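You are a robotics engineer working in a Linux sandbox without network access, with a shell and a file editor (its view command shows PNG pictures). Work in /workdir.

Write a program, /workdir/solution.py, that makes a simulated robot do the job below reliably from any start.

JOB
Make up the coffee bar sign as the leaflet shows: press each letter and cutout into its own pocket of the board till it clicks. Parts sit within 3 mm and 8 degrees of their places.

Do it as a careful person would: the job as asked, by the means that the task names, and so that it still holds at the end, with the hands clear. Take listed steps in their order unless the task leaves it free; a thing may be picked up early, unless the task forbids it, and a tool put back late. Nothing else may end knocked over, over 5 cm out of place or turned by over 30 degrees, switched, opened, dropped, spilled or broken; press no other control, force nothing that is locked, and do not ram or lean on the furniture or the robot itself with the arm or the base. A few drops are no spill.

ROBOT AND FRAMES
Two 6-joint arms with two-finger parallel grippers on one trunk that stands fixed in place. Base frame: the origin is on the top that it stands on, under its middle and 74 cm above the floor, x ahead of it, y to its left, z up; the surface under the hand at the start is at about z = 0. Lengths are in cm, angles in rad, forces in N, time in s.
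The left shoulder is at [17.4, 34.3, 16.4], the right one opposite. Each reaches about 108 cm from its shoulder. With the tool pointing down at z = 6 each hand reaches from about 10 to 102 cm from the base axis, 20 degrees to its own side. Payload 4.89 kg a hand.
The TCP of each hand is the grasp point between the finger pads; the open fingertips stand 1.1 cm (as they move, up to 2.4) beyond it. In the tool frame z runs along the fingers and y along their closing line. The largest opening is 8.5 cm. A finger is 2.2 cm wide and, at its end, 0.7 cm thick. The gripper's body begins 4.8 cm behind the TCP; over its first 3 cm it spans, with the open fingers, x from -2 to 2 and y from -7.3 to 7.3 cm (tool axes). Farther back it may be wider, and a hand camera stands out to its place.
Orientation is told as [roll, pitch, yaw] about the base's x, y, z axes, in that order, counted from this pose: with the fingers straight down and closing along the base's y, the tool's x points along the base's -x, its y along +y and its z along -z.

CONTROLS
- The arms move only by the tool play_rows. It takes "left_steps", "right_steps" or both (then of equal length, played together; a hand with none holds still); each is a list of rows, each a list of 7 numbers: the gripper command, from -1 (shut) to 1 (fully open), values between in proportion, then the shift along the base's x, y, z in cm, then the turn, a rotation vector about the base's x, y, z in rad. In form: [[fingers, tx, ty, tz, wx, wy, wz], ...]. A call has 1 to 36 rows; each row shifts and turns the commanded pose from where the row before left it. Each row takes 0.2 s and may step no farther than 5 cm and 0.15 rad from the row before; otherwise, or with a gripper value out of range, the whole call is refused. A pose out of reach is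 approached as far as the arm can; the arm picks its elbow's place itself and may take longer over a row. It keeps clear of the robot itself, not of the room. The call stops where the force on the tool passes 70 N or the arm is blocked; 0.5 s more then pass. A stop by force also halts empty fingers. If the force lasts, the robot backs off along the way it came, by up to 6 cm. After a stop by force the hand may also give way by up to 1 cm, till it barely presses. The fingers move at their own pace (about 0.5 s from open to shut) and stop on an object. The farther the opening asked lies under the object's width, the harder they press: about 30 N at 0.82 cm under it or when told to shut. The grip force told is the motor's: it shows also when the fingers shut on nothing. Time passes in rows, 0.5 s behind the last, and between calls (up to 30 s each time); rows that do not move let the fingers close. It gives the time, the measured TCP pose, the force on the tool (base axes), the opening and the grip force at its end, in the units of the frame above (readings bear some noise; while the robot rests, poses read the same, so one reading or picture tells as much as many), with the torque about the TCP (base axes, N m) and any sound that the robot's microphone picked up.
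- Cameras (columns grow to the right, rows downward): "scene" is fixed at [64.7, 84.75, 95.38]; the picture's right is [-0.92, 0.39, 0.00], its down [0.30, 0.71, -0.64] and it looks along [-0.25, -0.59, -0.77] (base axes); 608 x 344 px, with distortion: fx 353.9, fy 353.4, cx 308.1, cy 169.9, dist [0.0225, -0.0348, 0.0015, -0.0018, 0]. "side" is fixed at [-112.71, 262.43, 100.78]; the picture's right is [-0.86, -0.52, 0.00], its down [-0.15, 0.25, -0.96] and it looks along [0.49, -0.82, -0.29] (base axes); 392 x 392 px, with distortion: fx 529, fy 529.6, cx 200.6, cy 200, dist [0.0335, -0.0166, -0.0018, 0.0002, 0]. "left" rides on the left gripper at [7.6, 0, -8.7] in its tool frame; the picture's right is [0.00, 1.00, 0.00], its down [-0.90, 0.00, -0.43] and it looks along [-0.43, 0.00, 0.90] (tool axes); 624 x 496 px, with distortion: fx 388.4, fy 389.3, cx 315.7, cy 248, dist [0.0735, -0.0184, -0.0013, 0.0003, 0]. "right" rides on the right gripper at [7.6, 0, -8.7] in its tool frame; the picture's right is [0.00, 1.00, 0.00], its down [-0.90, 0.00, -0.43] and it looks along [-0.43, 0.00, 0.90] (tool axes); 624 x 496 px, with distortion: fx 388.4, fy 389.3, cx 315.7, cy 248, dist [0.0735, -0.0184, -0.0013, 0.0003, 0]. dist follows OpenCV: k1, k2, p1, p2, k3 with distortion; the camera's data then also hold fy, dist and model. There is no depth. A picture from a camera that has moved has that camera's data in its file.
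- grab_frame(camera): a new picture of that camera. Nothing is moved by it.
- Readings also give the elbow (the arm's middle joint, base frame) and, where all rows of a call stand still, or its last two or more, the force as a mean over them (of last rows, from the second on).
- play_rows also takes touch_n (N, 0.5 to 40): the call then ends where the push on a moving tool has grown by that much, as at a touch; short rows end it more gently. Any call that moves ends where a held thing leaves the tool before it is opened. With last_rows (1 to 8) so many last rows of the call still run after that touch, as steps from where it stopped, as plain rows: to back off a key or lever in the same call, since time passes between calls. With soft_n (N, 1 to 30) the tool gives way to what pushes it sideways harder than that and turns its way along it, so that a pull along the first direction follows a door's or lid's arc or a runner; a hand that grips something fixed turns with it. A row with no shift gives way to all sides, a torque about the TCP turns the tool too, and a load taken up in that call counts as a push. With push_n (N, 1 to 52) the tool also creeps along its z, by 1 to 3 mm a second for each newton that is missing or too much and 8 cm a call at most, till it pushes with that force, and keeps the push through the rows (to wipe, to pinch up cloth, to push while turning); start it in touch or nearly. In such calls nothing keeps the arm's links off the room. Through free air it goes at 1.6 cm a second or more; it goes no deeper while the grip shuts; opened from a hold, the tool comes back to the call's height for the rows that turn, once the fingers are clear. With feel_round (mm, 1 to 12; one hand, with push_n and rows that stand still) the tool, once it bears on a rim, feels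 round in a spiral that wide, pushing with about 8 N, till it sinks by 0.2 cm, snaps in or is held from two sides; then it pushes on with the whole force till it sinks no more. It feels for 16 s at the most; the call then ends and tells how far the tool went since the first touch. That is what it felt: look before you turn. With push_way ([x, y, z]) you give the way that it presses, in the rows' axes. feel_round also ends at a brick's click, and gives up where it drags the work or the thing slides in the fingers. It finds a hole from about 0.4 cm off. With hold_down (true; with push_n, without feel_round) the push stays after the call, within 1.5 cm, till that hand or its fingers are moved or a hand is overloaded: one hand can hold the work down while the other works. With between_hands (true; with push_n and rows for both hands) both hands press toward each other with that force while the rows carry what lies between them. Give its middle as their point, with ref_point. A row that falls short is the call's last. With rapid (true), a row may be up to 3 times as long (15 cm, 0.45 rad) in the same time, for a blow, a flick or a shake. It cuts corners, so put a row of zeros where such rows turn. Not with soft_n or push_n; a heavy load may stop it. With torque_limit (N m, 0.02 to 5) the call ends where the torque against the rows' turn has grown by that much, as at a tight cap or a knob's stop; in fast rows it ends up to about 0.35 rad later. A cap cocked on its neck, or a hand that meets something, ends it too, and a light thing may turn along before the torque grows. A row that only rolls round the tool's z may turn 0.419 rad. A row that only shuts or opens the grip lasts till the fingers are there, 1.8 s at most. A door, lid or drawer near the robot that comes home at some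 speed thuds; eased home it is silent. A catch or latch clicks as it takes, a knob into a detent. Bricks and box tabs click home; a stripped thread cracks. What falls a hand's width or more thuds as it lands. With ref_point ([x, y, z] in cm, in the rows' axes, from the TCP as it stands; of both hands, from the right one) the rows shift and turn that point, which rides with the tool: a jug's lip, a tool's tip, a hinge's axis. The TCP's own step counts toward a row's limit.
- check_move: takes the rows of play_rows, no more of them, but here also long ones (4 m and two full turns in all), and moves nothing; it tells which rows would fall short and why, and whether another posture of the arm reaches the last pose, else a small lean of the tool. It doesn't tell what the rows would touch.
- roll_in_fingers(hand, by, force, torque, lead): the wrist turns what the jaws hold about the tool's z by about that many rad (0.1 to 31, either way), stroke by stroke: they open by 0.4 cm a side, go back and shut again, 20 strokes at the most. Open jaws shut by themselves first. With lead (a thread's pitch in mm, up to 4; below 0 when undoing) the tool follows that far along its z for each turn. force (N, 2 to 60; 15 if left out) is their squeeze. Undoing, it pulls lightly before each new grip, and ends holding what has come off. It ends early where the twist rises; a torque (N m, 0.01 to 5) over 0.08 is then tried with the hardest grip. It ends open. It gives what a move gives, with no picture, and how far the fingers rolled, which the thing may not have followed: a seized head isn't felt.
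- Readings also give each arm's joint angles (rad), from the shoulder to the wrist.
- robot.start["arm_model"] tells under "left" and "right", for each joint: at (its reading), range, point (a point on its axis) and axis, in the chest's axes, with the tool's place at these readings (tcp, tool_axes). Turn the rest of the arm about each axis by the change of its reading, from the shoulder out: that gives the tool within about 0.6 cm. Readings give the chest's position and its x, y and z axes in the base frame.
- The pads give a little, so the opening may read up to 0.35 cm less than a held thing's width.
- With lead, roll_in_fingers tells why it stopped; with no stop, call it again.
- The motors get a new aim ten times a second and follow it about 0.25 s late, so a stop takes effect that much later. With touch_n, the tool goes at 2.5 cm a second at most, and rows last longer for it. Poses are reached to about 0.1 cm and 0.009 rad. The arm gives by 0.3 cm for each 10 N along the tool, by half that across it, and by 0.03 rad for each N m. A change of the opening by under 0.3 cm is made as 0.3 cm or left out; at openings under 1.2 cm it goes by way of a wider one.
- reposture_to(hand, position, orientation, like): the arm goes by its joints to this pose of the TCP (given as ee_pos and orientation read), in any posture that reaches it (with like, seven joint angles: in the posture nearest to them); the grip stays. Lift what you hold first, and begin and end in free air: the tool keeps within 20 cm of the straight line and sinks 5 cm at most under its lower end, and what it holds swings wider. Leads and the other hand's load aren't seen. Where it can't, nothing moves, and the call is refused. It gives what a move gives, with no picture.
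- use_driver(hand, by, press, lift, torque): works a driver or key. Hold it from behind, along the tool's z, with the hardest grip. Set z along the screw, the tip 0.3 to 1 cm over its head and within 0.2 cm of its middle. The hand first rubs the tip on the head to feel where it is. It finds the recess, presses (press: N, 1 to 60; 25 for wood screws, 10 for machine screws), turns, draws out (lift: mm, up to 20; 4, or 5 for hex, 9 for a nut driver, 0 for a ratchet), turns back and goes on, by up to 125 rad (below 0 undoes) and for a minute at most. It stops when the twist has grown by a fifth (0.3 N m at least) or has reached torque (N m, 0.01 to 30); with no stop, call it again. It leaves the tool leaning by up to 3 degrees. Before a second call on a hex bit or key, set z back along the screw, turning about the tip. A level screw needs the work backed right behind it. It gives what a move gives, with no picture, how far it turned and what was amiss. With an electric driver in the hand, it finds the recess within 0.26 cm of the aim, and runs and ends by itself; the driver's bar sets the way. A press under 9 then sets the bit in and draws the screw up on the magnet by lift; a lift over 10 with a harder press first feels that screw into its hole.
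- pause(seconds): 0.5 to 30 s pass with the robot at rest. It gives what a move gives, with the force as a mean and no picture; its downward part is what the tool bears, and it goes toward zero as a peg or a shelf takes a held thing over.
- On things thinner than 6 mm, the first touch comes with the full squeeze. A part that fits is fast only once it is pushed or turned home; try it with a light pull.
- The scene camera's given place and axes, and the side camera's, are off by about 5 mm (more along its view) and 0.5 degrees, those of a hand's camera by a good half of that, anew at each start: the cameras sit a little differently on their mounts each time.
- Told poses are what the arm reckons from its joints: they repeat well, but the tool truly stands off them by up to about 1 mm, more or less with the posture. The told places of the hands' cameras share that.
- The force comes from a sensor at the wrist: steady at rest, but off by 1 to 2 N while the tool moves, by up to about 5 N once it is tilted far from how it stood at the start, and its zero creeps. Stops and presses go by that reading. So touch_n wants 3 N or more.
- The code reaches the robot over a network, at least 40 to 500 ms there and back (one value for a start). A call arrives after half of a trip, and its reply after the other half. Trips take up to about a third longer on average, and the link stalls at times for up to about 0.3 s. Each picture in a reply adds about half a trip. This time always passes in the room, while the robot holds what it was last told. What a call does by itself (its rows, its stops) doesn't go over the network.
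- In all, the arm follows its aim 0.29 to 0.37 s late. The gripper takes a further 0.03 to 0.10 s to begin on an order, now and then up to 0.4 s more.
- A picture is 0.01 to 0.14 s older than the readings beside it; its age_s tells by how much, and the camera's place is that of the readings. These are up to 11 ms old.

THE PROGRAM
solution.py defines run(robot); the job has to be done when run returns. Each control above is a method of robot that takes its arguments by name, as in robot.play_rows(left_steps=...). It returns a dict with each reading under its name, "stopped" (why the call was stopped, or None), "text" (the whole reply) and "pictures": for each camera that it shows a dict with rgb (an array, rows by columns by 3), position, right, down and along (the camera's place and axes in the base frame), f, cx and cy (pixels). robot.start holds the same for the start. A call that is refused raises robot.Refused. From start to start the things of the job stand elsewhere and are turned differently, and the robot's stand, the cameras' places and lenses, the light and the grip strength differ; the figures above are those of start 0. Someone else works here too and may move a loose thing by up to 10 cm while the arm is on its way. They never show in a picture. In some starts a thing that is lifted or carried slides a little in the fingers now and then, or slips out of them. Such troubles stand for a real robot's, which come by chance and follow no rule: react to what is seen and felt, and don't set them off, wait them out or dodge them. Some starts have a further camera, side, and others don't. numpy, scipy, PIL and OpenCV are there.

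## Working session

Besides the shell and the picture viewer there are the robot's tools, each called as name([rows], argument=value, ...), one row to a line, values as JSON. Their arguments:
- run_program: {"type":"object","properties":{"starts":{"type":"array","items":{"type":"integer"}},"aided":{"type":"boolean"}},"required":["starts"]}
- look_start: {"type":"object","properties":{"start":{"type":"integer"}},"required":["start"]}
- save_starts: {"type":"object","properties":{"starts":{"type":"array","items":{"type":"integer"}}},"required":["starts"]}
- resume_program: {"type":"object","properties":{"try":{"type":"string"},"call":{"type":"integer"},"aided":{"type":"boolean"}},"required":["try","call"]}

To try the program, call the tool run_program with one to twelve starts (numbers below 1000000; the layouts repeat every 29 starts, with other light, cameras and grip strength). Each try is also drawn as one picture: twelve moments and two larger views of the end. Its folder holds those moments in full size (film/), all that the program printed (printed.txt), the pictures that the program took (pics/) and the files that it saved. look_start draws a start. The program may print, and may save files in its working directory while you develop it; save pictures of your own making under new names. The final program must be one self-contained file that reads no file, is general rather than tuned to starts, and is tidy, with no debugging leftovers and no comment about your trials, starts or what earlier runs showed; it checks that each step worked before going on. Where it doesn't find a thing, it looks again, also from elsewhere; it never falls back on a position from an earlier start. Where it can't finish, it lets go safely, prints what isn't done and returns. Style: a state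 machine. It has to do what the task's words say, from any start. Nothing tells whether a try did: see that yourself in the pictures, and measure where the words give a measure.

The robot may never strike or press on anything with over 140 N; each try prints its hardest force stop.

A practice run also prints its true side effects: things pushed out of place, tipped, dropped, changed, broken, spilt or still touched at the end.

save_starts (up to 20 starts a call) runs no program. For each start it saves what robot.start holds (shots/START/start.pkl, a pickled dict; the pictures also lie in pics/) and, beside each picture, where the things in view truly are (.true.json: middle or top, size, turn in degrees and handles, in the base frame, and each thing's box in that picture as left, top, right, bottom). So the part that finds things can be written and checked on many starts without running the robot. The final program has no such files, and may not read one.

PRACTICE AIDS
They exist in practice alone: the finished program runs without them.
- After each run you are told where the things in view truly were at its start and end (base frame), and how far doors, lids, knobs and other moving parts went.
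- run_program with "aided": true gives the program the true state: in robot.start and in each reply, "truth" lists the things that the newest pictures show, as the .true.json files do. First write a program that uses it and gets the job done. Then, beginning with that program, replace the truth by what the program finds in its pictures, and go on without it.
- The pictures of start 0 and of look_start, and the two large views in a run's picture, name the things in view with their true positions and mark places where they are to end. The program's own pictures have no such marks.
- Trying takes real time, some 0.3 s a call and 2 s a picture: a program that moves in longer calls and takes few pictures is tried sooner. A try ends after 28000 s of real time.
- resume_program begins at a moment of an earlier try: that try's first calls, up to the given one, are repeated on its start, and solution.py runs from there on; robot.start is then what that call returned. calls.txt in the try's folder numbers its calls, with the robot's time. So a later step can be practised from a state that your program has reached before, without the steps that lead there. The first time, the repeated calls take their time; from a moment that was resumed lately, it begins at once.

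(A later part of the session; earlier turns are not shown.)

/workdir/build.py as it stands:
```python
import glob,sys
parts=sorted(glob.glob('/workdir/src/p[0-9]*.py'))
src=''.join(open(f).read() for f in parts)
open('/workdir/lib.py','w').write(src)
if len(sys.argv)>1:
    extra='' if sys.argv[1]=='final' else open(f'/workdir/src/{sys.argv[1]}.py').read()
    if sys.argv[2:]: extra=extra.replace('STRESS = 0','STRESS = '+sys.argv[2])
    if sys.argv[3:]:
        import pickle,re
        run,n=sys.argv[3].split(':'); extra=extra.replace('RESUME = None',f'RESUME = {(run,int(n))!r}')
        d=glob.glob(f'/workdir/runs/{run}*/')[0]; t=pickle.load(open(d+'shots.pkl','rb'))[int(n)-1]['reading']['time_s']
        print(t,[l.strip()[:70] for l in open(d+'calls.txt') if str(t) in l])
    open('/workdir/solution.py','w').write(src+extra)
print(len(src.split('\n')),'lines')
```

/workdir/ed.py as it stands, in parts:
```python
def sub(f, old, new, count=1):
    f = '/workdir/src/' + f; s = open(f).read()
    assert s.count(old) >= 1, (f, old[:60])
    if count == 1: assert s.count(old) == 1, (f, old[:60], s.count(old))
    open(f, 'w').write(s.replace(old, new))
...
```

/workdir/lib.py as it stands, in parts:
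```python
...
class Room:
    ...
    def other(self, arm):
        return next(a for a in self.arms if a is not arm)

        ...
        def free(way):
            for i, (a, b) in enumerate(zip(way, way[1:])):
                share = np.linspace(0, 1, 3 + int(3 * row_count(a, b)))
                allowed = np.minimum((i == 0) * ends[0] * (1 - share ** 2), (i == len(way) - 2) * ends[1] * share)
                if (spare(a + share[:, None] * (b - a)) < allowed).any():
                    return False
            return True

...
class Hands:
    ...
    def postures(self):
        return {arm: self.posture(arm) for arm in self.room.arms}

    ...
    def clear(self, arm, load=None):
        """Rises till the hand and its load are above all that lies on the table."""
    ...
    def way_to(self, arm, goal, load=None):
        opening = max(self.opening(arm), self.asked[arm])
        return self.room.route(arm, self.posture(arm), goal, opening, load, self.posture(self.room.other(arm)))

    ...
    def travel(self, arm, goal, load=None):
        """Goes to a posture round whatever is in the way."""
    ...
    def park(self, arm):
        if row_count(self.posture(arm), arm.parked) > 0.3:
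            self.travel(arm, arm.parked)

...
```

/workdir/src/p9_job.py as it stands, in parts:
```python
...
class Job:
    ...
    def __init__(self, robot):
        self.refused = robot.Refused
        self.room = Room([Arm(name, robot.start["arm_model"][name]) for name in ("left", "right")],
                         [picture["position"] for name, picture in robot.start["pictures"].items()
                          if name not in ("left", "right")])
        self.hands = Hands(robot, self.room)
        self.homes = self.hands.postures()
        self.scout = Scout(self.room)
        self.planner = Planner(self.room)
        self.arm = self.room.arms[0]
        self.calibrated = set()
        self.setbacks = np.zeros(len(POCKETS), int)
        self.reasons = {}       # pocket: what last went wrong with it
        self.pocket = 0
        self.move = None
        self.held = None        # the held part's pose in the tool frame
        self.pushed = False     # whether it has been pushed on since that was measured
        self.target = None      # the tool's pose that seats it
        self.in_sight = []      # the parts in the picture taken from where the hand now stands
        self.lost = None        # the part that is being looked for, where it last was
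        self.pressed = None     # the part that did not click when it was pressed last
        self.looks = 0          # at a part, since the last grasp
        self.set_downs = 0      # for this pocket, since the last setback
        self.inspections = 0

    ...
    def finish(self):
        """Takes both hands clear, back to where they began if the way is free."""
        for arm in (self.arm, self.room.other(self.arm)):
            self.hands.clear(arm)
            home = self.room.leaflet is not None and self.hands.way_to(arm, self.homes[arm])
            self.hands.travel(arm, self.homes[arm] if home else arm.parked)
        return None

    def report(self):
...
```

View /workdir/runs/030_start200/film.png

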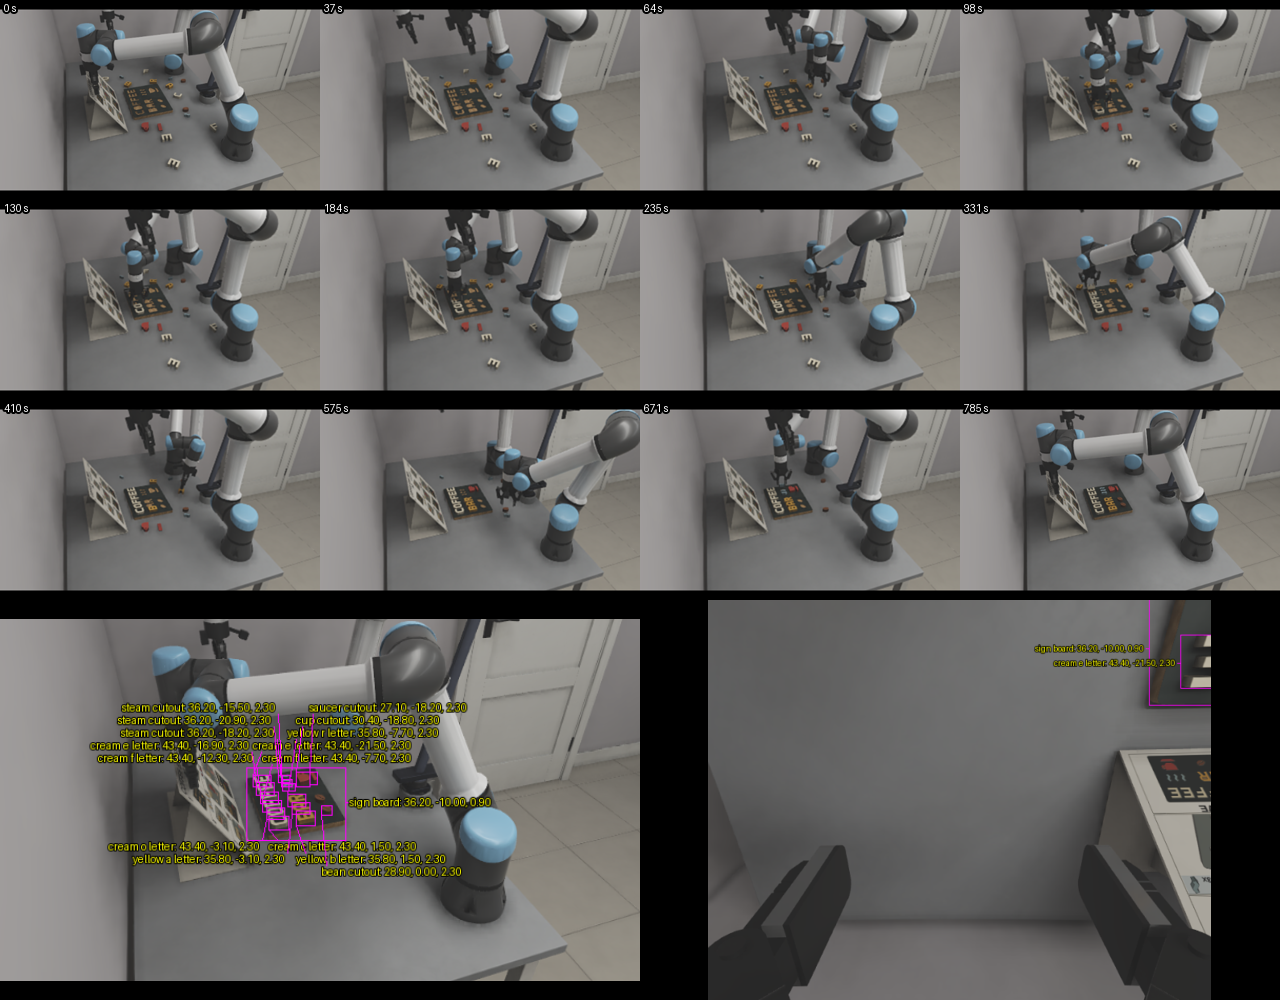

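```bash
cd /workdir && python - <<'EOF'
from ed import *
sub('p9_job.py','''        """Takes both hands clear, back to where they began if the way is free."""
        for arm in (self.arm, self.room.other(self.arm)):
            self.hands.clear(arm)
            home = self.room.leaflet is not None and self.hands.way_to(arm, self.homes[arm])
            self.hands.travel(arm, self.homes[arm] if home else arm.parked)
        return None
''','''        """Takes both hands well clear."""
        for arm in (self.arm, self.room.other(self.arm)):
            self.hands.park(arm)
        return None
''')
sub('p9_job.py','''        self.homes = self.hands.postures()
''','')
EOF
python build.py dev_log; cat src/p4_view.py src/p5_see.py
```

```text
2189 lines


# ---------------------------------------------------------------- pictures

class View:
    """One picture of a hand camera. `mount` corrects the camera's told place; `hidden` marks the
    pixels in which something stands in front of what is looked for."""

    def __init__(self, picture, told, mount):
        self.rgb = picture["rgb"]
        self.height, self.width = self.rgb.shape[:2]
        self.told, self.camera = told, told @ mount
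        self.focal = np.array([picture["f"], picture.get("fy", picture["f"])])
        self.centre = np.array([picture["cx"], picture["cy"]])
        self.dist = np.array(picture.get("dist", np.zeros(5)), float)
        self.hidden = np.zeros((self.height, self.width), np.uint8)
        self.tones = None

    @property
    def eye(self):
        return self.camera[:3, 3]

    def scale(self, point):
        """Pixels for each cm."""
        return self.focal[0] / np.linalg.norm(point - self.eye)

    def balance(self, white):
        """Sets `tones`: per pixel the logs of red over green and blue over green, and of the brightness."""
        red, green, blue = cv2.split(np.log(cv2.GaussianBlur(self.rgb / np.float32(white), (0, 0), 0.8) + 10))
        self.tones = cv2.merge([red - green, blue - green, (red + green + blue) / 3])

    def hide(self, body, pose):
        corners = moved(pose, body.corners)
        share = np.linspace(0, 1, 30 if body.radius > 5 else 1)[:, None, None, None]
        self.cover(self.hidden, (share * corners[:, None] + (1 - share) * corners).reshape(-1, 3))

    def hide_balls(self, balls):
        for ball in balls[np.linalg.norm(balls[:, :3] - self.eye, axis=1) > balls[:, 3] + 4]:
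            self.cover(self.hidden, ball[:3] + 1.08 * ball[3] * BALL_POINTS)

    def cover(self, mask, points, value=1):
        """Marks the hull of these points in a mask."""
        local = (points - self.eye) @ self.camera[:3, :3]
        points = points[local[:, 2] > 0.6 * np.hypot(local[:, 0], local[:, 1])]
        if len(points) > 2:
            cv2.fillConvexPoly(mask, cv2.convexHull(np.int32(self.project(points))), value)

    def project(self, points):
        local = (points - self.eye) @ self.camera[:3, :3]
        flat = local[..., :2] / np.maximum(local[..., 2:], 1e-3)
        flat /= np.maximum(np.linalg.norm(flat, axis=-1, keepdims=True) / 1.7, 1)
        x, y = flat[..., 0], flat[..., 1]
        k1, k2, p1, p2, k3 = self.dist
        r = x * x + y * y
        bounded = np.minimum(r, 1.3)
        radial = 1 + bounded * (k1 + bounded * (k2 + bounded * k3))
        return np.stack([x * radial + 2 * p1 * x * y + p2 * (r + 2 * x * x),
                         y * radial + p1 * (r + 2 * y * y) + 2 * p2 * x * y], -1) * self.focal + self.centre

    def on_level(self, pixels, z):
        """Where the rays through these pixels meet a level plane."""
        matrix = np.vstack([np.c_[np.diag(self.focal), self.centre], (0, 0, 1)])
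        flat = cv2.undistortPoints(np.reshape(pixels, (-1, 1, 2)).astype(float), matrix, self.dist)[:, 0]
        rays = np.c_[flat, np.ones(len(flat))] @ self.camera[:3, :3].T
        return self.eye + rays * ((z - self.eye[2]) / np.minimum(rays[:, 2], -1e-3))[:, None]

    def sample(self, image, pixels):
        pixels = pixels.astype(np.float32)
        return cv2.remap(image, pixels[..., 0], pixels[..., 1], cv2.INTER_LINEAR, borderMode=cv2.BORDER_REPLICATE)

    def flattened(self, image, middle, cells, cell):
        """A level patch of the room round a point, with x along its columns, and which of it is in sight."""
        x, y = np.meshgrid(*[(np.arange(n) - (n - 1) / 2) * cell for n in cells])
        pixels = self.project(middle + np.stack([x, y, 0 * x], -1))
        return self.sample(image, pixels), self.shows(pixels)

    def shows(self, pixels, border=2):
        u, v = np.moveaxis(np.rint(pixels).astype(int), -1, 0)
        inside = (u >= border) & (u < self.width - border) & (v >= border) & (v < self.height - border)
        return inside & (self.hidden[v.clip(0, self.height - 1), u.clip(0, self.width - 1)] == 0)


BALL_POINTS = unit(np.array([d for d in itertools.product((-2, -1, 0, 1, 2), repeat=3) if max(np.abs(d)) == 2]))


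# ---------------------------------------------------------------- finding things in pictures

# Colours as the first two tones, with the table top as white.
COLOURS = {"table": (0, 0), "face": (-0.05, -0.03), "wood": (0.17, -0.27), "cream": (0.03, -0.085),
           "yellow": (0.2, -0.55), "red": (0.64, -0.08), "brown": (0.31, -0.19), "blue": (-0.1, 0.03)}
# How far a guessed pose may be off, along and about x, y and z.
LYING = (3, 3, 0.06, 0.01, 0.01, 0.3)
ANYHOW = (1, 1, 1, 0.3, 0.3, 0.3)
IN_FINGERS = (0.3, 0.3, 0.06, 0.01, 0.01, 0.06)
GRIPPED = (0.06, 0.06, 0.08, 0.02, 0.03, 0.03)
ROUGH_BOARD = (3, 3, 0.4, 0.012, 0.012, 0.3)
KNOWN_BOARD = (0.5, 0.5, 0.06, 0.003, 0.003, 0.02)
NEAR = (14, 9, 5, 3, 2)                     # pixels within which edges are sought, round by round, from close by


def fit_edges(views, edges_at, pose, spread, reaches, axes=np.eye(3)):
    """Moves a pose until the model's edges lie on the pictures'. `edges_at(view, pose)` gives points,
    directions and the tones that change across each. Returns the pose, the share of edges found and
    their number."""
    expected, frame = pose, np.kron(np.eye(2), axes)
    stiffness = frame @ np.diag(1 / np.square(spread)) @ frame.T
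    for reach in reaches:
        rows = np.vstack([edge_misses(view, pose, *edges_at(view, pose), reach) for view in views])
        if len(rows) < 12:
            return pose, 0.0, 0
        miss, strength, slopes = rows[:, 0], rows[:, 1], rows[:, 2:]
        step, pull = np.zeros(6), stiffness @ step_between(pose, expected)
        for width in (1.0, 0.6, 0.4, 0.3):
            weight = strength / (1 + ((miss - slopes @ step) / (0.3 + width * reach / 2)) ** 2) ** 2
            weighted = slopes.T * weight / (1 + reach / 4) ** 2
            step = np.linalg.solve(weighted @ slopes + stiffness, weighted @ miss + pull)
        pose = stepped(pose, step)
    found = strength * np.exp(-0.5 * ((miss - slopes @ step) / 1.3) ** 2)
    return pose, found.mean(), found.sum()


def edge_misses(view, pose, points, along, change, reach):
    """For each edge point in sight: how far off the picture's edge is, how sure, and how a step moves it."""
    points, along = moved(pose, points), along @ pose[:3, :3].T
    pixels = view.project(points)
    shown = view.shows(pixels, 4)
    if not shown.any():
        return np.zeros((0, 8))
    points, along, change, pixels = points[shown], along[shown], change[shown], pixels[shown]
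    tangent = unit(view.project(points + 0.02 * along) - pixels)
    normal = tangent[:, ::-1] * (1, -1)
    slopes = ((view.project(points + 1e-4 * np.eye(3)[:, None]) - pixels) * normal).sum(-1).T / 1e-4
    return np.column_stack([*nearest_edges(view, pixels, tangent, normal, change, reach),
                            slopes, np.cross(points - pose[:3, 3], slopes)])


def nearest_edges(view, pixels, tangent, normal, change, reach):
    """Along each normal, the offset of the best edge and how sure it is (0 to 1)."""
    across = np.arange(-reach - 4, reach + 5.0)
    line = pixels[:, None] + across[:, None] * normal[:, None]
    profile = np.mean([view.sample(view.tones, line + shift * tangent[:, None]) for shift in (-2, 0, 2)], 0)
    steps = (profile[:, 2:] - profile[:, :-2])
    steps = (steps[:, :-2] + 2 * steps[:, 1:-1] + steps[:, 2:]) / 4
    size = np.linalg.norm(steps * change[:, None], axis=-1)
    across, inner = across[3:-3], size[:, 1:-1]
    peak = (inner >= size[:, :-2]) & (inner >= size[:, 2:]) & view.shows(line[:, 3:-3])
    best = (peak * np.minimum(inner, 1.5 + 0.2 * inner) * np.exp(-0.5 * (across / reach) ** 2)).argmax(1)
    rows = np.arange(len(best))
    before, top, after = size[rows, best], size[rows, best + 1], size[rows, best + 2]
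    offset = across[best] + np.clip(0.5 * (after - before) / np.maximum(2 * top - before - after, 1e-6), -0.5, 0.5)
    return offset, peak[rows, best] * top ** 4 / (top ** 4 + 0.6 ** 4)


def fit_part(views, kind, pose, spread, reaches, axes=np.eye(3)):
    hue = 1 / min(0.35 * np.linalg.norm(COLOURS[kind.colour]), 0.07)
    points, along, first, second = np.moveaxis(kind.edges, 1, 0)

    def edges_at(view, pose):
        eye = moved(inverse(pose), view.eye)
        sight = unit(eye - points)
        facing = np.c_[(sight * first).sum(1), (sight * second).sum(1)]
        ray = (points + 0.04 * (first + second))[:, None] + np.linspace(0.15, 4.5, 24)[:, None] * sight[:, None]
        shown = (facing.max(1) > 0.1) & ~kind.contains(ray).any(1)
        crease = facing.min(1) > 0
        top = first[:, 2] * eye[2] > 0
        wide = facing.max(1) * THICK * view.focal[0] / np.linalg.norm(eye) > 4
        use = shown & (top | (~crease & wide))
        change = np.where(top[:, None], (hue, hue, 1 / 0.12), (hue, hue, 1 / 0.3))
        return points[use], along[use], change[use]

    return fit_edges(views, edges_at, pose, spread, reaches, axes)


def fit_board(view, room, pose, spread, reaches=(10, 6, 3, 2)):
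    """Fits the board's outline, the rims of its open pockets and the top edges of the seated parts."""
    hues = (1 / 0.07, 1 / 0.07)
    rings = [(BOARD.rings[0], BOARD.half, 0.6, 1.5, 1 / 0.15)]
    covered = np.zeros_like(view.hidden)
    for i, (kind, x, y) in enumerate(POCKETS):
        if i in room.filled:
            rings += [(ring + (x, y), BOARD.half - POCKET_DEPTH + THICK, 0.4, 0.1, 1 / 0.12) for ring in kind.rings]
            view.cover(covered, moved(seat_pose(pose, i), kind.corners * 1.05))
        else:
            rings.append((POCKET_RIMS[i], BOARD.half, 0.3, 0.1, 0))
    edges = []
    for ring, z, spacing, trim, light in rings:
        spots, sides = along_ring(ring, spacing, trim)
        points, along = lifted(spots, z), np.cross(UP, lifted(outward(ring), 0))[sides]
        free = (z > BOARD.half) | (view.sample(covered, view.project(moved(pose, points))[None])[0] == 0)
        edges.append(np.stack([points, along, np.tile((*hues, light), (len(points), 1))])[:, free])
    edges = np.concatenate(edges, 1)
    return fit_edges([view], lambda *_: edges, pose, spread, reaches)


def fit_mount(sightings, board):
    """The correction of a hand camera's told place, and the board's pose, that fit all sightings best.
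    A sighting is the camera's told pose with the board's pose as seen from the camera."""
    def unpack(values):
        return pose_of(values[:3], values[3:6]), board @ flat_pose(*values[6:8], 0, values[8])

    def misfit(values):
        mount, pose = unpack(values)
        return np.concatenate([values[:6] / np.repeat((0.3, 0.006), 3)] + [
            step_between(pose, told @ mount @ seen) / (0.05, 0.05, 0.06, 0.003, 0.003, 0.003)
            for told, seen in sightings])

    return unpack(least_squares(misfit, np.zeros(9), loss="soft_l1", f_scale=2).x)


def contrast(image, shown, width):
    """What differs from its surroundings, and zero where nothing is in sight."""
    shown = shown.astype(np.float32)
    around = cv2.GaussianBlur(image * shown, (0, 0), width) / (cv2.GaussianBlur(shown, (0, 0), width) + 1e-3)
    return np.clip(image - around, -0.5, 0.5) * shown


def find_board(view, room):
    """The board's pose, if enough of it is in this picture."""
    cell, size = 0.5, 90
    middle = np.array([32, 0, BOARD_SIZE[2]])
    red = cv2.GaussianBlur(view.tones[..., 0] + view.tones[..., 2], (0, 0), 1.5)
    patch = contrast(*view.flattened(red, middle, (180, 240), cell), 2 / cell)
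    guesses = []
    for yaw in np.arange(0, 2 * np.pi, 0.06):
        drawn = np.full((size, size), 200, np.uint8)
        for ring, shade in [(BOARD.rings[0], 0)] + [(rim, 255) for rim in POCKET_RIMS]:
            corners = moved(flat_pose(0, 0, 0, yaw), lifted(ring, 0))[:, :2] / cell + (size - 1) / 2
            cv2.fillPoly(drawn, [np.int32(corners * 16)], shade, cv2.LINE_AA, 4)
        model = contrast(drawn / np.float32(255), np.ones_like(drawn), 2 / cell)
        _, score, _, place = cv2.minMaxLoc(cv2.matchTemplate(patch, model, cv2.TM_CCORR))
        x, y = middle[:2] + (np.array(place) + (size - np.array(patch.shape[::-1])) / 2) * cell
        guesses.append((score, flat_pose(x, y, BOARD.half, yaw)))
    guesses.sort(key=lambda guess: -guess[0])
    pose, quality, count = max((fit_board(view, room, pose, ROUGH_BOARD) for _, pose in guesses[:4]),
                               key=lambda fit: fit[1] * fit[2])
    return flat_pose(*pose[:2, 3], BOARD.half, yaw_of(pose)) if quality > 0.6 and count > 100 else None


def find_leaflet(views):
    """The leaflet's pose by the pattern of its pictures, and how well they match (0 to 1)."""
    cell, wide, high = 0.5, 92, 54
    drawn = np.full((high, wide), 170, np.uint8)
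    sheet = [(-21, 0), (21, 0), (21, 30), (-21, 30)]
    for shade, corners in [(1.0, sheet)] + LEAFLET_PICTURES:
        cv2.fillPoly(drawn, [np.int32((np.array(corners) / cell + ((wide - 1) / 2, 3)) * 16)], 255 * shade, cv2.LINE_AA, 4)
    model = contrast(np.log(drawn.astype(np.float32)), np.ones_like(drawn), 2.5 / cell)
    right, up = np.meshgrid(np.arange(-130, 130.5) * cell, (np.arange(high) - 3) * cell)
    sheet = np.stack([np.where(up > 0, up * np.sin(LEAFLET_LEAN), up), -right, up.clip(0) * np.cos(LEAFLET_LEAN)], -1)
    lights = [cv2.GaussianBlur(view.tones[..., 2], (0, 0), 2) for view in views]

    def match(x, yaw):
        plane = flat_pose(x, 0, 0, yaw)
        product, energy = 0, 0
        for view, light in zip(views, lights):
            pixels = view.project(moved(plane, sheet))
            shown = view.shows(pixels)
            patch = contrast(view.sample(light, pixels), shown, 2.5 / cell)
            product += cv2.matchTemplate(patch, model, cv2.TM_CCORR)[0]
            energy += cv2.matchTemplate(patch * patch + np.float32(0.01) * shown, np.ones_like(model), cv2.TM_CCORR)[0] / 2
            energy += cv2.matchTemplate(shown.astype(np.float32), model * model, cv2.TM_CCORR)[0] / 2
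        score = product / (energy + 0.25 * (model * model).sum())
        along = right[0, score.argmax()] + (wide - 1) / 2 * cell
        return score.max(), x, yaw, plane @ flat_pose(0, -along, 0)

    best = max((match(x, yaw) for x in np.arange(42, 70, 1.5) for yaw in np.arange(-0.4, 0.41, 0.08)),
               key=lambda m: m[0])
    for size in (1, 0.5, 0.5, 0.25):
        best = max((match(best[1] + size * a, best[2] + size * b) for a in (-1, 0, 1) for b in (-0.05, 0, 0.05)),
                   key=lambda m: m[0])
    return best[3], best[0]


def colour_labels(view, room):
    """For each pixel the number of its colour in COLOURS."""
    size = (view.width // 8, view.height // 8)
    pixels = np.stack(np.meshgrid(*[np.arange(n) * 8 + 3.5 for n in size]), -1)
    points = view.on_level(pixels, BOARD.half).reshape(pixels.shape[:2] + (3,))
    on_board = room.over_board(points, 1.0)
    scale = view.focal[0] / view.eye[2]
    hues = cv2.GaussianBlur(view.tones[..., :2], (0, 0), 0.8 + 0.04 * scale)
    # the table's own colour drifts a little with glare and shade
    small = cv2.resize(hues, size, interpolation=cv2.INTER_AREA)
    bare = (view.shows(pixels) & ~on_board & (np.linalg.norm(small, axis=-1) < 0.045)).astype(np.float32)
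    drift = cv2.GaussianBlur(small * bare[..., None], (0, 0), 0.4 * scale)
    drift /= cv2.GaussianBlur(bare, (0, 0), 0.4 * scale)[..., None] + 0.05
    hues -= cv2.resize(drift, hues.shape[1::-1])
    off_board = cv2.resize(np.float32(~on_board), hues.shape[1::-1], interpolation=cv2.INTER_NEAREST)
    distances = []
    for name, colour in COLOURS.items():
        colour = np.float32(colour)
        palest = 0.75 - 0.3 * off_board * (np.linalg.norm(colour) > 0.2)
        amount = np.clip(hues @ colour / max(colour @ colour, 1e-6), palest, 1.2)
        distances.append(np.linalg.norm(hues - amount[..., None] * colour, axis=-1)
                         + off_board * (name in ("face", "wood")))
    return np.argmin(distances, 0)


def has_colour(labels, colour):
    return labels == list(COLOURS).index(colour)


def draw_part(image, kind, pose, project):
    """Marks the part's silhouette; `project` turns points of the room into places in the image."""
    ends = [[np.int32(16 * project(moved(pose, lifted(ring, z)))) for ring in kind.rings]
            for z in (kind.half, -kind.half)]
    for end in ends:
        cv2.fillPoly(image, end, 1, shift=4)
    for top, bottom in zip(*ends):
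        for i in range(len(top)):
            cv2.fillConvexPoly(image, np.array([top[i - 1], top[i], bottom[i], bottom[i - 1]]), 1, shift=4)
    return image


class Patch:
    """A picture's votes for and against a part (1 to -1), laid on a level plane round a point.
    `shifts` are the moves of a part that are to be scored."""

    def __init__(self, view, votes, middle, cell, shifts):
        self.view, self.middle, self.cell, self.size = view, middle, cell, round(9.6 / cell)
        cells = np.rint(self._project(middle + shifts) - (self.size - 1) / 2).astype(int)
        extra = np.abs(cells).max() + 1
        self.columns, self.rows = (cells + extra).T
        self.votes = np.prod(view.flattened(votes, middle, (self.size + 2 * extra,) * 2, cell), 0, np.float32)
        self.inner = self.votes[extra:-extra, extra:-extra]

    def _project(self, points):
        rays = points - self.view.eye
        spots = self.view.eye + rays * (self.middle[2] - self.view.eye[2]) / rays[:, 2:]
        return (spots - self.middle)[:, :2] / self.cell + (self.size - 1) / 2

    def _drawn(self, kind, pose):
        return draw_part(np.zeros((self.size, self.size), np.float32), kind, pose, self._project)

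    def scores(self, kind, pose):
        return cv2.matchTemplate(self.votes, self._drawn(kind, pose), cv2.TM_CCORR)[self.rows, self.columns]

    def areas(self, kind, pose):
        """Of the part's silhouette: how much has votes for it, how much has any votes, and all of it."""
        drawn = self._drawn(kind, pose)
        return (drawn * self.inner.clip(0)).sum(), (drawn * np.abs(self.inner)).sum(), drawn.sum()


def match_part(views, votes, guesses, spread, slack, tries, lift=0.0, cell=0.1):
    """The Part that fits best. Each guess (kind, pose) may be `slack` cm off sideways and `lift` in height."""
    middle = np.mean([pose[:3, 3] for _, pose in guesses], 0)
    sideways = np.arange(-slack, slack + 0.01, cell)
    shifts = np.stack(np.meshgrid(sideways, sideways, np.arange(-lift, lift + 0.01, 0.3)), -1).reshape(-1, 3)
    patches = [Patch(view, vote, middle, cell, shifts) for view, vote in zip(views, votes)]
    ranked = []
    for kind, pose in guesses:
        scores = sum(patch.scores(kind, pose) for patch in patches)
        ranked.append((scores.max(), kind, shifted(pose, shifts[scores.argmax()])))
    ranked.sort(key=lambda entry: -entry[0])
    reaches = [int(np.ceil(views[0].scale(middle) * cm)) + 1 for cm in (0.1 + 1.2 * cell, 0.05 + cell, 0.08, 0.04)]
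    tried, fitted = [], []
    for _, kind, pose in ranked:
        if not any(kind is k and np.all(np.less(kind.gap(pose, p), (0.5, 0.2))) for k, p in tried):
            tried.append((kind, pose))
            pose, edges, _ = fit_part(views, kind, pose, spread, reaches)
            fitted.append((*np.sum([patch.areas(kind, pose) for patch in patches], 0), edges, kind, pose))
        if len(tried) == tries:
            break
    most = max(fit[0] for fit in fitted)
    quality, kind, pose = max(((edges * inside / (seen + most - inside + 1) * np.sqrt(seen / (area + 1)), kind, pose)
                               for inside, seen, area, edges, kind, pose in fitted), key=lambda fit: fit[0])
    return Part(kind, pose, quality, np.linalg.norm(middle - views[0].eye))


def yawed(kind, rest, count):
    """The poses that look different among so many turns of a resting pose about the upright."""
    alike = any(rest[2, :3] @ turn[:3, :3] @ rest[2, :3] > 0.999 for turn in kind.symmetries[1:])
    return [flat_pose(0, 0, 0, 2 * np.pi * i / count) @ rest for i in range(count // 2 if alike else count)]


def find_parts(view, room):
    """The parts that lie on the table in a picture."""
    kinds = [kind for kind in KINDS.values() if room.missing(kind) > 0]
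    labels, hidden = colour_labels(view, room), view.hidden
    brush = np.ones((2 * int(0.2 * view.focal[0] / view.eye[2]) + 1,) * 2, np.uint8)
    found = []
    for colour in sorted({kind.colour for kind in kinds}):
        coloured, view.hidden = has_colour(labels, colour), hidden.copy()
        for part in room.seated():
            view.hide(part.kind, part.pose)
        for _ in range(2):      # parts that touch make one blob: the second round takes what the first left
            rest = cv2.morphologyEx(np.uint8(coloured & (view.hidden == 0)), cv2.MORPH_OPEN, brush)
            _, _, boxes, centres = cv2.connectedComponentsWithStats(cv2.morphologyEx(rest, cv2.MORPH_CLOSE, brush))
            for box, centre in zip(boxes[1:], centres[1:]):
                point, right, below = view.on_level(centre + np.array([(0, 0), (1, 0), (0, 1)]), THICK / 2)
                pixel = np.linalg.norm(np.cross(right - point, below - point))
                if (not 2 < box[4] * pixel < 100 or np.linalg.norm(point - view.eye) > 75
                        or not room.over_table(point) or room.over_board(view.on_level(centre, BOARD_SIZE[2] + 0.6))):
                    continue
                slack = max(1.2, np.sqrt(pixel) * max(box[2:4]) / 2 - 2.5)
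                part = identify(view, room, coloured, [k for k in kinds if k.colour == colour], centre, slack)
                if part.quality > 0.35 and not room.over_board(part.pose[:3, 3]):
                    found.append(part)
                    view.hide(part.kind, part.pose)
                else:
                    view.hidden[box[1]:box[1] + box[3], box[0]:box[0] + box[2]] = 1
    view.hidden = hidden
    return found


def identify(view, room, coloured, kinds, pixel, slack):
    """The part at a blob of colour: one that lies as parts mostly do, or else in any other way."""
    def best(rests, tries):
        guesses = [(kind, shifted(pose, view.on_level(pixel, rest[2, 3])[0] * (1, 1, 0)))
                   for kind, rest in rests for pose in yawed(kind, rest, 30)]
        return match_part([view], [np.float32(2 * coloured - 1)], guesses, LYING, slack, tries)

    part = best([(kind, rest) for kind in kinds for rest in kind.usual_rests], 5)
    if part.quality < 0.85 and any(kind in room.fallen for kind in kinds):
        other = best([(kind, rest) for kind in kinds if kind in room.fallen for rest in kind.rests], 10)
        part = other if other.quality > part.quality + 0.05 else part
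    part.pose = part.kind.settled(part.pose)
    return part


def note_parts(view, room):
    """Brings the room's list of loose parts up to date with a picture; returns the parts taken from it."""
    found = find_parts(view, room)
    for old in [part for part in room.loose if part.on_table()]:
        close = np.linalg.norm(old.pose[:3, 3] - view.eye) < old.distance + 10
        new = min(found, key=lambda part: gap(part.pose, old.pose)[0], default=None)
        if new is None or gap(new.pose, old.pose)[0] > 2:
            in_sight = view.shows(view.project(moved(old.pose, old.kind.corners * 1.3))).all()
            if in_sight and close and not room.over_board(
                    view.on_level(view.project(old.pose[:3, 3]), BOARD_SIZE[2] + THICK), 1):
                room.loose.remove(old)
        elif (new.quality > min(old.quality, 0.65 if close and new.kind is old.kind else 0.8)
              or not room.missing(old.kind)):
            new.succeed(old)
            room.loose.remove(old)
        else:
            found.remove(new)
    room.loose += found
    return found


def stray_votes(view, room, colour):
    """Per pixel: 1 where the colour shows and no known part accounts for it, 0 where a known part
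    looks the same or may stand in front, and -1 elsewhere."""
    alike, others = np.zeros_like(view.hidden), np.zeros_like(view.hidden)
    for part in room.seated() + room.loose:
        if view.shows(view.project(moved(part.pose, part.kind.corners))).any():
            draw_part(alike if part.kind.colour == colour else others, part.kind, part.pose, view.project)
    alike = cv2.dilate(alike, np.ones((5, 5), np.uint8))
    return np.float32(np.where(has_colour(colour_labels(view, room), colour), 1, others - 1.0) * (1 - alike))


def stray_place(views, votes, room, around, reach):
    """Where, within reach of a place, the pictures agree on most of a stray colour; or None."""
    if not views:
        return None
    cell, size = 0.2, int(10 * reach)
    x, y = np.meshgrid(*[(np.arange(size) - (size - 1) / 2) * cell] * 2)
    places = []
    for z in (1.0, 2.0, 3.0, 4.0):
        middle = np.r_[around[:2], z]
        patches = [np.prod(view.flattened(vote, middle, (size, size), cell), 0, np.float32)
                   for view, vote in zip(views, votes)]
        agreed = cv2.morphologyEx(np.mean(patches, 0).clip(0), cv2.MORPH_OPEN, np.ones((2, 2), np.uint8))
        points = middle + np.stack([x, y, 0 * x], -1)
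        amount = cv2.GaussianBlur(agreed * room.over_table(points), (0, 0), 1.2 / cell)
        places.append((amount.max(), points.reshape(-1, 3)[amount.argmax()]))
    amount, place = max(places, key=lambda entry: entry[0])
    return np.r_[place[:2], 2.6] if amount > 0.08 else None


def find_stray(views, votes, kind, place):
    """The part near a place, however it lies or leans, from pictures of several sides."""
    leans = [np.zeros(3)] + [angle * direction(360 * i / count) for angle, count in ((0.3, 6), (0.6, 10))
                             for i in range(count)]
    ups = []
    for rest in (pose_of(rotvec=lean) @ rest for lean in leans for rest in kind.rests):
        if all(up[2, :3] @ turn[:3, :3] @ rest[2, :3] < 0.975 for up in ups for turn in kind.symmetries):
            ups.append(rest)
    guesses = [(kind, shifted(pose, place - pose[:3, 3])) for up in ups for pose in yawed(kind, up, 24)]
    return match_part(views, votes, guesses, ANYHOW, 1.8, 25, lift=2.1, cell=0.2)


def fit_held(view, kind, tool, held, pushed):
    """The pose of the part in the fingers, or None. Since it was at `held` it may have swung and sunk
    or, if it was pushed on, have risen."""
    fits = []
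    for sunk, swing in itertools.product(np.arange(-4 * pushed, 7) * 0.2, (0, -0.12, 0.12)):
        guess = shifted(tool @ stepped(held, np.array([0, 0, 0, 0, swing, 0])), -sunk * UP)
        pose, share, count = fit_part([view], kind, guess, GRIPPED, NEAR[2:], tool[:3, :3])
        fits.append((count * 0.85 ** (bool(sunk) + 2 * bool(swing)), share, pose))
    _, share, pose = max(fits, key=lambda fit: fit[0])
    return pose if share > 0.35 else None


def is_seated(view, board, pocket, within=0.17):
    kind, seat = POCKETS[pocket][0], seat_pose(board, pocket)
    if view.shows(view.project(moved(seat, kind.corners))).mean() < 0.7:
        return False
    pose, share, _ = fit_part([view], kind, seat, (0.5, 0.5, 0.05, 0.02, 0.02, 0.2), (6, 4, 2))
    distance, angle = gap(pose, seat)
    return share > 0.55 and distance < within and angle < 0.1
```

run_program(starts=[202,184,195,203,204,205,206])

```text
start 202: the program ran to its end; ended at 1022 s after 563 calls; force stops 0; side effects: none; picture: runs/031_start202/film.png
truly, at the start (base frame, cm): sign board middle [29.2, 3.7, 0.9], turned -83.0 degrees; cream c letter middle [18.8, 47.1, 1.0], turned 118.0 degrees; cream o letter middle [22.3, -33.8, 1.0], turned 88.0 degrees; cream f letter middle [14.3, -17.8, 1.0], turned 128.0 degrees; cream f letter middle [19.3, 34.4, 1.0], turned -173.0 degrees; cream e letter middle [33.9, 24.8, 1.0], turned -75.0 degrees; cream e letter middle [20.6, 25.2, 1.0], turned -19.0 degrees; yellow b letter middle [31.5, -38.7, 1.0], turned -135.0 degrees; yellow a letter middle [24.5, -22.5, 1.0], turned -148.0 degrees; yellow r letter middle [3.1, -16.5, 1.0], turned -149.0 degrees; cup cutout middle [27.9, 44.1, 1.0], turned -98.0 degrees; saucer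 cutout middle [35.2, 34.2, 0.6], turned -171.0 degrees; steam cutout middle [36.3, -21.5, 1.0], turned -177.0 degrees; steam cutout middle [10.9, -10.2, 1.0], turned 69.0 degrees; steam cutout middle [-3.9, 26.5, 1.0], turned -114.0 degrees; bean cutout middle [8.8, 18.1, 1.0], turned -37.0 degrees
truly, at the end (base frame, cm): sign board middle [29.4, 3.7, 0.9], turned -83.0 degrees; cream c letter middle [35.1, 16.0, 2.3], turned -82.0 degrees; cream o letter middle [35.7, 11.4, 2.3], turned 97.0 degrees; cream f letter middle [36.3, 6.9, 2.3], turned -83.0 degrees; cream f letter middle [36.8, 2.3, 2.3], turned -83.0 degrees; cream e letter middle [37.4, -2.3, 2.3], turned -83.0 degrees; cream e letter middle [38.0, -6.8, 2.3], turned -83.0 degrees; yellow b letter middle [27.6, 15.0, 2.3], turned -83.0 degrees; yellow a letter middle [28.2, 10.5, 2.3], turned -82.0 degrees; yellow r letter middle [28.7, 5.9, 2.3], turned -83.0 degrees; cup cutout middle [24.8, -5.8, 2.3], turned -83.0 degrees; saucer cutout middle [21.4, -5.6, 2.3], turned -83.0 degrees; steam cutout middle [30.1, -1.8, 2.3], turned 97.0 degrees; steam cutout middle [30.4, -4.5, 2.3], turned 97.0 degrees; steam cutout middle [30.8, -7.1, 2.3], turned -84.0 degrees; bean cutout middle [20.9, 12.7, 2.3], turned -83.0 degrees
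t=618 #76 saucer: the part did not click
16 of 16 parts are seated.
robot time 1021.7 pictures 120 cpu 56

start 184: the program ran to its end; ended at 938 s after 507 calls; force stops 0; side effects: none; picture: runs/031_start184/film.png
truly, at the start (base frame, cm): sign board middle [31.0, -17.8, 0.9], turned -2.0 degrees; cream c letter middle [45.7, 30.6, 1.0], turned -38.0 degrees; cream o letter middle [36.1, -37.7, 1.0], turned 78.0 degrees; cream f letter middle [26.3, -59.3, 1.0], turned 164.0 degrees; cream f letter middle [57.9, 18.6, 1.0], turned 85.0 degrees; cream e letter middle [45.7, 3.3, 1.0], turned 85.0 degrees; cream e letter middle [19.5, 14.1, 1.0], turned -48.0 degrees; yellow b letter middle [50.5, -54.2, 1.0], turned 39.0 degrees; yellow a letter middle [27.1, -47.1, 1.0], turned -162.0 degrees; yellow r letter middle [18.1, -65.2, 1.0], turned 62.0 degrees; cup cutout middle [29.7, 22.5, 1.0], turned 50.0 degrees; saucer cutout middle [50.6, 10.9, 0.6], turned 150.0 degrees; steam cutout middle [37.8, -69.7, 1.0], turned 30.0 degrees; steam cutout middle [11.9, -54.2, 1.0], turned -162.0 degrees; steam cutout middle [38.7, 0.2, 1.0], turned -104.0 degrees; bean cutout middle [21.2, -1.0, 1.0], turned -43.0 degrees
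truly, at the end (base frame, cm): sign board middle [31.1, -17.9, 0.9], turned -2.0 degrees; cream c letter middle [19.8, -10.4, 2.3], turned -2.0 degrees; cream o letter middle [24.4, -10.5, 2.3], turned -2.0 degrees; cream f letter middle [33.6, -10.8, 2.3], turned -2.0 degrees; cream f letter middle [29.0, -10.6, 2.3], turned -2.0 degrees; cream e letter middle [42.8, -11.1, 2.3], turned -2.0 degrees; cream e letter middle [38.2, -10.9, 2.3], turned -2.0 degrees; yellow b letter middle [19.6, -17.9, 2.3], turned -2.0 degrees; yellow a letter middle [24.2, -18.1, 2.3], turned -1.0 degrees; yellow r letter middle [28.8, -18.2, 2.3], turned -2.0 degrees; cup cutout middle [39.7, -24.0, 2.3], turned -3.0 degrees; saucer cutout middle [39.0, -27.3, 2.3], turned -2.0 degrees; steam cutout middle [39.3, -18.2, 2.3], turned 178.0 degrees; steam cutout middle [42.0, -18.2, 2.3], turned -2.0 degrees; steam cutout middle [36.6, -18.1, 2.3], turned 178.0 degrees; bean cutout middle [26.8, -25.1, 2.3], turned -2.0 degrees
t=204 #27 F: the part slipped from the fingers
t=227 #31 F: the part slipped from the fingers
t=565 #70 saucer: the part did not click
16 of 16 parts are seated.
robot time 938.0 pictures 109 cpu 47

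start 195: the program ran to its end; ended at 644 s after 430 calls; force stops 0; side effects: none; picture: runs/031_start195/film.png
truly, at the start (base frame, cm): sign board middle [29.2, 1.7, 0.9], turned 176.0 degrees; cream c letter middle [22.7, 43.3, 1.0], turned -13.0 degrees; cream o letter middle [16.9, -23.3, 1.0], turned 118.0 degrees; cream f letter middle [26.9, -41.4, 1.0], turned 97.0 degrees; cream f letter middle [24.4, 30.8, 1.0], turned 123.0 degrees; cream e letter middle [49.9, 41.9, 1.0], turned 92.0 degrees; cream e letter middle [41.5, 38.0, 1.0], turned 95.0 degrees; yellow b letter middle [36.4, -33.6, 1.0], turned -165.0 degrees; yellow a letter middle [45.2, -37.8, 1.0], turned 61.0 degrees; yellow r letter middle [29.4, -33.9, 1.0], turned -166.0 degrees; cup cutout middle [37.9, 22.3, 1.0], turned -32.0 degrees; saucer cutout middle [50.1, 29.4, 0.6], turned -60.0 degrees; steam cutout middle [52.9, -21.4, 1.0], turned 71.0 degrees; steam cutout middle [51.8, -28.7, 1.0], turned 113.0 degrees; steam cutout middle [30.3, 17.9, 1.0], turned -148.0 degrees; bean cutout middle [14.9, 34.1, 1.0], turned -23.0 degrees
truly, at the end (base frame, cm): sign board middle [29.3, 1.7, 0.9], turned 175.0 degrees; cream c letter middle [40.2, -6.4, 2.3], turned 176.0 degrees; cream o letter middle [35.6, -6.1, 2.3], turned 176.0 degrees; cream f letter middle [26.4, -5.3, 2.3], turned 175.0 degrees; cream f letter middle [31.0, -5.7, 2.3], turned 175.0 degrees; cream e letter middle [17.2, -4.6, 2.3], turned 175.0 degrees; cream e letter middle [21.8, -5.0, 2.3], turned 176.0 degrees; yellow b letter middle [40.8, 1.2, 2.3], turned 175.0 degrees; yellow a letter middle [36.2, 1.5, 2.3], turned 176.0 degrees; yellow r letter middle [31.6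, 1.9, 2.3], turned 175.0 degrees; cup cutout middle [20.9, 8.1, 2.3], turned 176.0 degrees; saucer cutout middle [21.8, 11.4, 2.3], turned 175.0 degrees; steam cutout middle [21.1, 2.3, 2.3], turned -5.0 degrees; steam cutout middle [18.4, 2.5, 2.3], turned 176.0 degrees; steam cutout middle [23.8, 2.1, 2.3], turned 176.0 degrees; bean cutout middle [33.8, 8.6, 2.3], turned -4.0 degrees
16 of 16 parts are seated.
robot time 643.6 pictures 92 cpu 41

start 203: the program ran to its end; ended at 1008 s after 505 calls; force stops 0; side effects: none; picture: runs/031_start203/film.png
truly, at the start (base frame, cm): sign board middle [34.6, 18.8, 0.9], turned -83.0 degrees; cream c letter middle [15.9, 50.8, 1.0], turned -8.0 degrees; cream o letter middle [31.5, -9.8, 1.0], turned 111.0 degrees; cream f letter middle [33.6, -24.5, 1.0], turned -135.0 degrees; cream f letter middle [52.4, 52.4, 1.0], turned 144.0 degrees; cream e letter middle [27.2, 42.8, 1.0], turned 17.0 degrees; cream e letter middle [34.5, 57.8, 1.0], turned -4.0 degrees; yellow b letter middle [50.6, -10.5, 1.0], turned -167.0 degrees; yellow a letter middle [16.7, -5.9, 1.0], turned 107.0 degrees; yellow r letter middle [20.3, -17.2, 1.0], turned -151.0 degrees; cup cutout middle [26.9, 53.6, 1.0], turned -119.0 degrees; saucer cutout middle [60.3, 36.5, 0.6], turned 143.0 degrees; steam cutout middle [41.5, -28.3, 1.0], turned 156.0 degrees; steam cutout middle [41.5, -14.4, 1.0], turned 156.0 degrees; steam cutout middle [54.0, 38.6, 1.0], turned -56.0 degrees; bean cutout middle [54.5, 28.1, 1.0], turned -18.0 degrees
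truly, at the end (base frame, cm): sign board middle [34.8, 18.7, 0.9], turned -83.0 degrees; cream c letter middle [40.6, 31.0, 2.3], turned -83.0 degrees; cream o letter middle [41.1, 26.4, 2.3], turned 97.0 degrees; cream f letter middle [41.7, 21.9, 2.3], turned -83.0 degrees; cream f letter middle [42.2, 17.3, 2.3], turned -83.0 degrees; cream e letter middle [42.8, 12.7, 2.3], turned -83.0 degrees; cream e letter middle [43.3, 8.2, 2.3], turned -83.0 degrees; yellow b letter middle [33.0, 30.1, 2.3], turned -83.0 degrees; yellow a letter middle [33.6, 25.5, 2.3], turned -83.0 degrees; yellow r letter middle [34.1, 21.0, 2.3], turned -84.0 degrees; cup cutout middle [30.1, 9.3, 2.3], turned -83.0 degrees; saucer cutout middle [26.8, 9.5, 2.3], turned -83.0 degrees; steam cutout middle [35.8, 10.6, 2.3], turned 97.0 degrees; steam cutout middle [36.1, 7.9, 2.3], turned 97.0 degrees; steam cutout middle [35.5, 13.3, 2.3], turned -83.0 degrees; bean cutout middle [27.1, 21.8, 2.3], turned -82.0 degrees
t=785 #98 steam: the part has turned in the fingers
t=892 #110 steam: the part slipped from the fingers
16 of 16 parts are seated.
robot time 1007.3 pictures 125 cpu 72

start 204: the program ran to its end; ended at 636 s after 406 calls; force stops 0; side effects: none; picture: runs/031_start204/film.png
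truly, at the start (base frame, cm): sign board middle [36.0, 20.0, 0.9], turned -90.0 degrees; cream c letter middle [40.6, 61.9, 1.0], turned -22.0 degrees; cream o letter middle [45.4, 1.5, 1.0], turned -90.0 degrees; cream f letter middle [14.5, -24.9, 1.0], turned -160.0 degrees; cream f letter middle [19.8, 70.3, 1.0], turned -134.0 degrees; cream e letter middle [31.0, 42.7, 1.0], turned 79.0 degrees; cream e letter middle [15.5, 22.0, 1.0], turned 100.0 degrees; yellow b letter middle [22.3, -1.6, 1.0], turned 74.0 degrees; yellow a letter middle [14.8, 6.8, 1.0], turned -30.0 degrees; yellow r letter middle [38.4, -21.2, 1.0], turned 79.0 degrees; cup cutout middle [49.7, 61.6, 1.0], turned -147.0 degrees; saucer cutout middle [41.6, 53.7, 0.6], turned 54.0 degrees; steam cutout middle [33.3, -1.7, 1.0], turned 33.0 degrees; steam cutout middle [38.9, -8.1, 1.0], turned 32.0 degrees; steam cutout middle [27.0, 58.0, 1.0], turned 81.0 degrees; bean cutout middle [51.1, 15.8, 1.0], turned -65.0 degrees
truly, at the end (base frame, cm): sign board middle [36.2, 20.0, 0.9], turned -90.0 degrees; cream c letter middle [43.4, 31.5, 2.3], turned -90.0 degrees; cream o letter middle [43.4, 26.9, 2.3], turned -90.0 degrees; cream f letter middle [43.4, 17.7, 2.3], turned -90.0 degrees; cream f letter middle [43.4, 22.3, 2.3], turned -90.0 degrees; cream e letter middle [43.4, 13.1, 2.3], turned -90.0 degrees; cream e letter middle [43.3, 8.5, 2.3], turned -90.0 degrees; yellow b letter middle [35.8, 31.5, 2.3], turned -90.0 degrees; yellow a letter middle [35.8, 26.9, 2.3], turned -90.0 degrees; yellow r letter middle [35.8, 22.3, 2.3], turned -90.0 degrees; cup cutout middle [30.4, 11.2, 2.3], turned -90.0 degrees; saucer cutout middle [27.1, 11.8, 2.3], turned -90.0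 degrees; steam cutout middle [36.2, 14.5, 2.3], turned 90.0 degrees; steam cutout middle [36.2, 11.8, 2.3], turned 90.0 degrees; steam cutout middle [36.1, 9.1, 2.3], turned -90.0 degrees; bean cutout middle [28.9, 30.0, 2.3], turned -90.0 degrees
16 of 16 parts are seated.
robot time 636.1 pictures 92 cpu 41

start 205: the program ran to its end; ended at 817 s after 420 calls; force stops 0; side effects: none; picture: runs/031_start205/film.png
truly, at the start (base frame, cm): sign board middle [38.6, 8.0, 0.9], turned -83.0 degrees; cream c letter middle [20.9, 39.5, 1.0], turned 110.0 degrees; cream o letter middle [35.0, -25.0, 1.0], turned -152.0 degrees; cream f letter middle [21.4, -19.3, 1.0], turned 39.0 degrees; cream f letter middle [19.8, 53.4, 1.0], turned -32.0 degrees; cream e letter middle [29.6, 31.8, 1.0], turned -156.0 degrees; cream e letter middle [36.0, 55.0, 1.0], turned -49.0 degrees; yellow b letter middle [32.8, -34.5, 1.0], turned 116.0 degrees; yellow a letter middle [19.7, -11.5, 1.0], turned 13.0 degrees; yellow r letter middle [12.4, -28.7, 1.0], turned 159.0 degrees; cup cutout middle [45.9, 36.6, 1.0], turned -144.0 degrees; saucer cutout middle [59.1, 48.3, 0.6], turned -72.0 degrees; steam cutout middle [29.2, -12.5, 1.0], turned -78.0 degrees; steam cutout middle [51.7, -18.0, 1.0], turned 54.0 degrees; steam cutout middle [52.7, 31.2, 1.0], turned -43.0 degrees; bean cutout middle [19.9, 14.3, 1.0], turned -67.0 degrees
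truly, at the end (base frame, cm): sign board middle [38.7, 8.0, 0.9], turned -83.0 degrees; cream c letter middle [44.5, 20.2, 2.3], turned -83.0 degrees; cream o letter middle [45.1, 15.7, 2.3], turned -83.0 degrees; cream f letter middle [45.6, 11.1, 2.3], turned -84.0 degrees; cream f letter middle [46.1, 6.5, 2.3], turned -83.0 degrees; cream e letter middle [47.2, -2.6, 2.3], turned -84.0 degrees; cream e letter middle [46.7, 2.0, 2.3], turned -84.0 degrees; yellow b letter middle [37.0, 19.4, 2.3], turned -84.0 degrees; yellow a letter middle [37.5, 14.8, 2.3], turned -84.0 degrees; yellow r letter middle [38.1, 10.2, 2.3], turned -83.0 degrees; cup cutout middle [34.0, -1.4, 2.3], turned -83.0 degrees; saucer cutout middle [30.6, -1.2, 2.3], turned -83.0 degrees; steam cutout middle [39.7, -0.2, 2.3], turned -84.0 degrees; steam cutout middle [39.4, 2.5, 2.3], turned 97.0 degrees; steam cutout middle [40.0, -2.8, 2.3], turned -83.0 degrees; bean cutout middle [30.3, 17.1, 2.3], turned -83.0 degrees
16 of 16 parts are seated.
robot time 816.7 pictures 91 cpu 40

start 206: the program ran to its end; ended at 706 s after 437 calls; force stops 0; side effects: none; picture: runs/031_start206/film.png
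truly, at the start (base frame, cm): sign board middle [36.0, 0.0, 0.9], turned -90.0 degrees; cream c letter middle [10.4, 28.9, 1.0], turned -94.0 degrees; cream o letter middle [36.1, -26.3, 1.0], turned 112.0 degrees; cream f letter middle [23.1, -30.5, 1.0], turned -159.0 degrees; cream f letter middle [45.4, 40.4, 1.0], turned 59.0 degrees; cream e letter middle [21.6, 43.8, 1.0], turned 20.0 degrees; cream e letter middle [13.3, 4.9, 1.0], turned -51.0 degrees; yellow b letter middle [45.5, -25.8, 1.0], turned -68.0 degrees; yellow a letter middle [17.0, -22.4, 1.0], turned 28.0 degrees; yellow r letter middle [57.0, -30.5, 1.0], turned 7.0 degrees; cup cutout middle [36.2, 48.5, 1.0], turned 51.0 degrees; saucer cutout middle [6.9, 16.4, 0.6], turned 35.0 degrees; steam cutout middle [25.6, -22.3, 1.0], turned 157.0 degrees; steam cutout middle [31.2, -38.5, 1.0], turned 139.0 degrees; steam cutout middle [34.2, 38.2, 1.0], turned -47.0 degrees; bean cutout middle [41.5, 19.9, 1.0], turned 101.0 degrees
truly, at the end (base frame, cm): sign board middle [36.2, 0.0, 0.9], turned -90.0 degrees; cream c letter middle [43.4, 11.5, 2.3], turned -90.0 degrees; cream o letter middle [43.4, 6.9, 2.3], turned 90.0 degrees; cream f letter middle [43.4, 2.3, 2.3], turned -90.0 degrees; cream f letter middle [43.4, -2.3, 2.3], turned -90.0 degrees; cream e letter middle [43.4, -11.5, 2.3], turned -90.0 degrees; cream e letter middle [43.4, -6.9, 2.3], turned -90.0 degrees; yellow b letter middle [35.8, 11.5, 2.3], turned -90.0 degrees; yellow a letter middle [35.8, 6.9, 2.3], turned -90.0 degrees; yellow r letter middle [35.8, 2.3, 2.3], turned -90.0 degrees; cup cutout middle [30.4, -8.8, 2.3], turned -90.0 degrees; saucer cutout middle [27.1, -8.3, 2.3], turned -90.0 degrees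; steam cutout middle [36.2, -5.5, 2.3], turned -90.0 degrees; steam cutout middle [36.2, -8.2, 2.3], turned 90.0 degrees; steam cutout middle [36.2, -10.9, 2.3], turned -90.0 degrees; bean cutout middle [28.9, 10.0, 2.3], turned 91.0 degrees
16 of 16 parts are seated.
robot time 705.6 pictures 96 cpu 42
```

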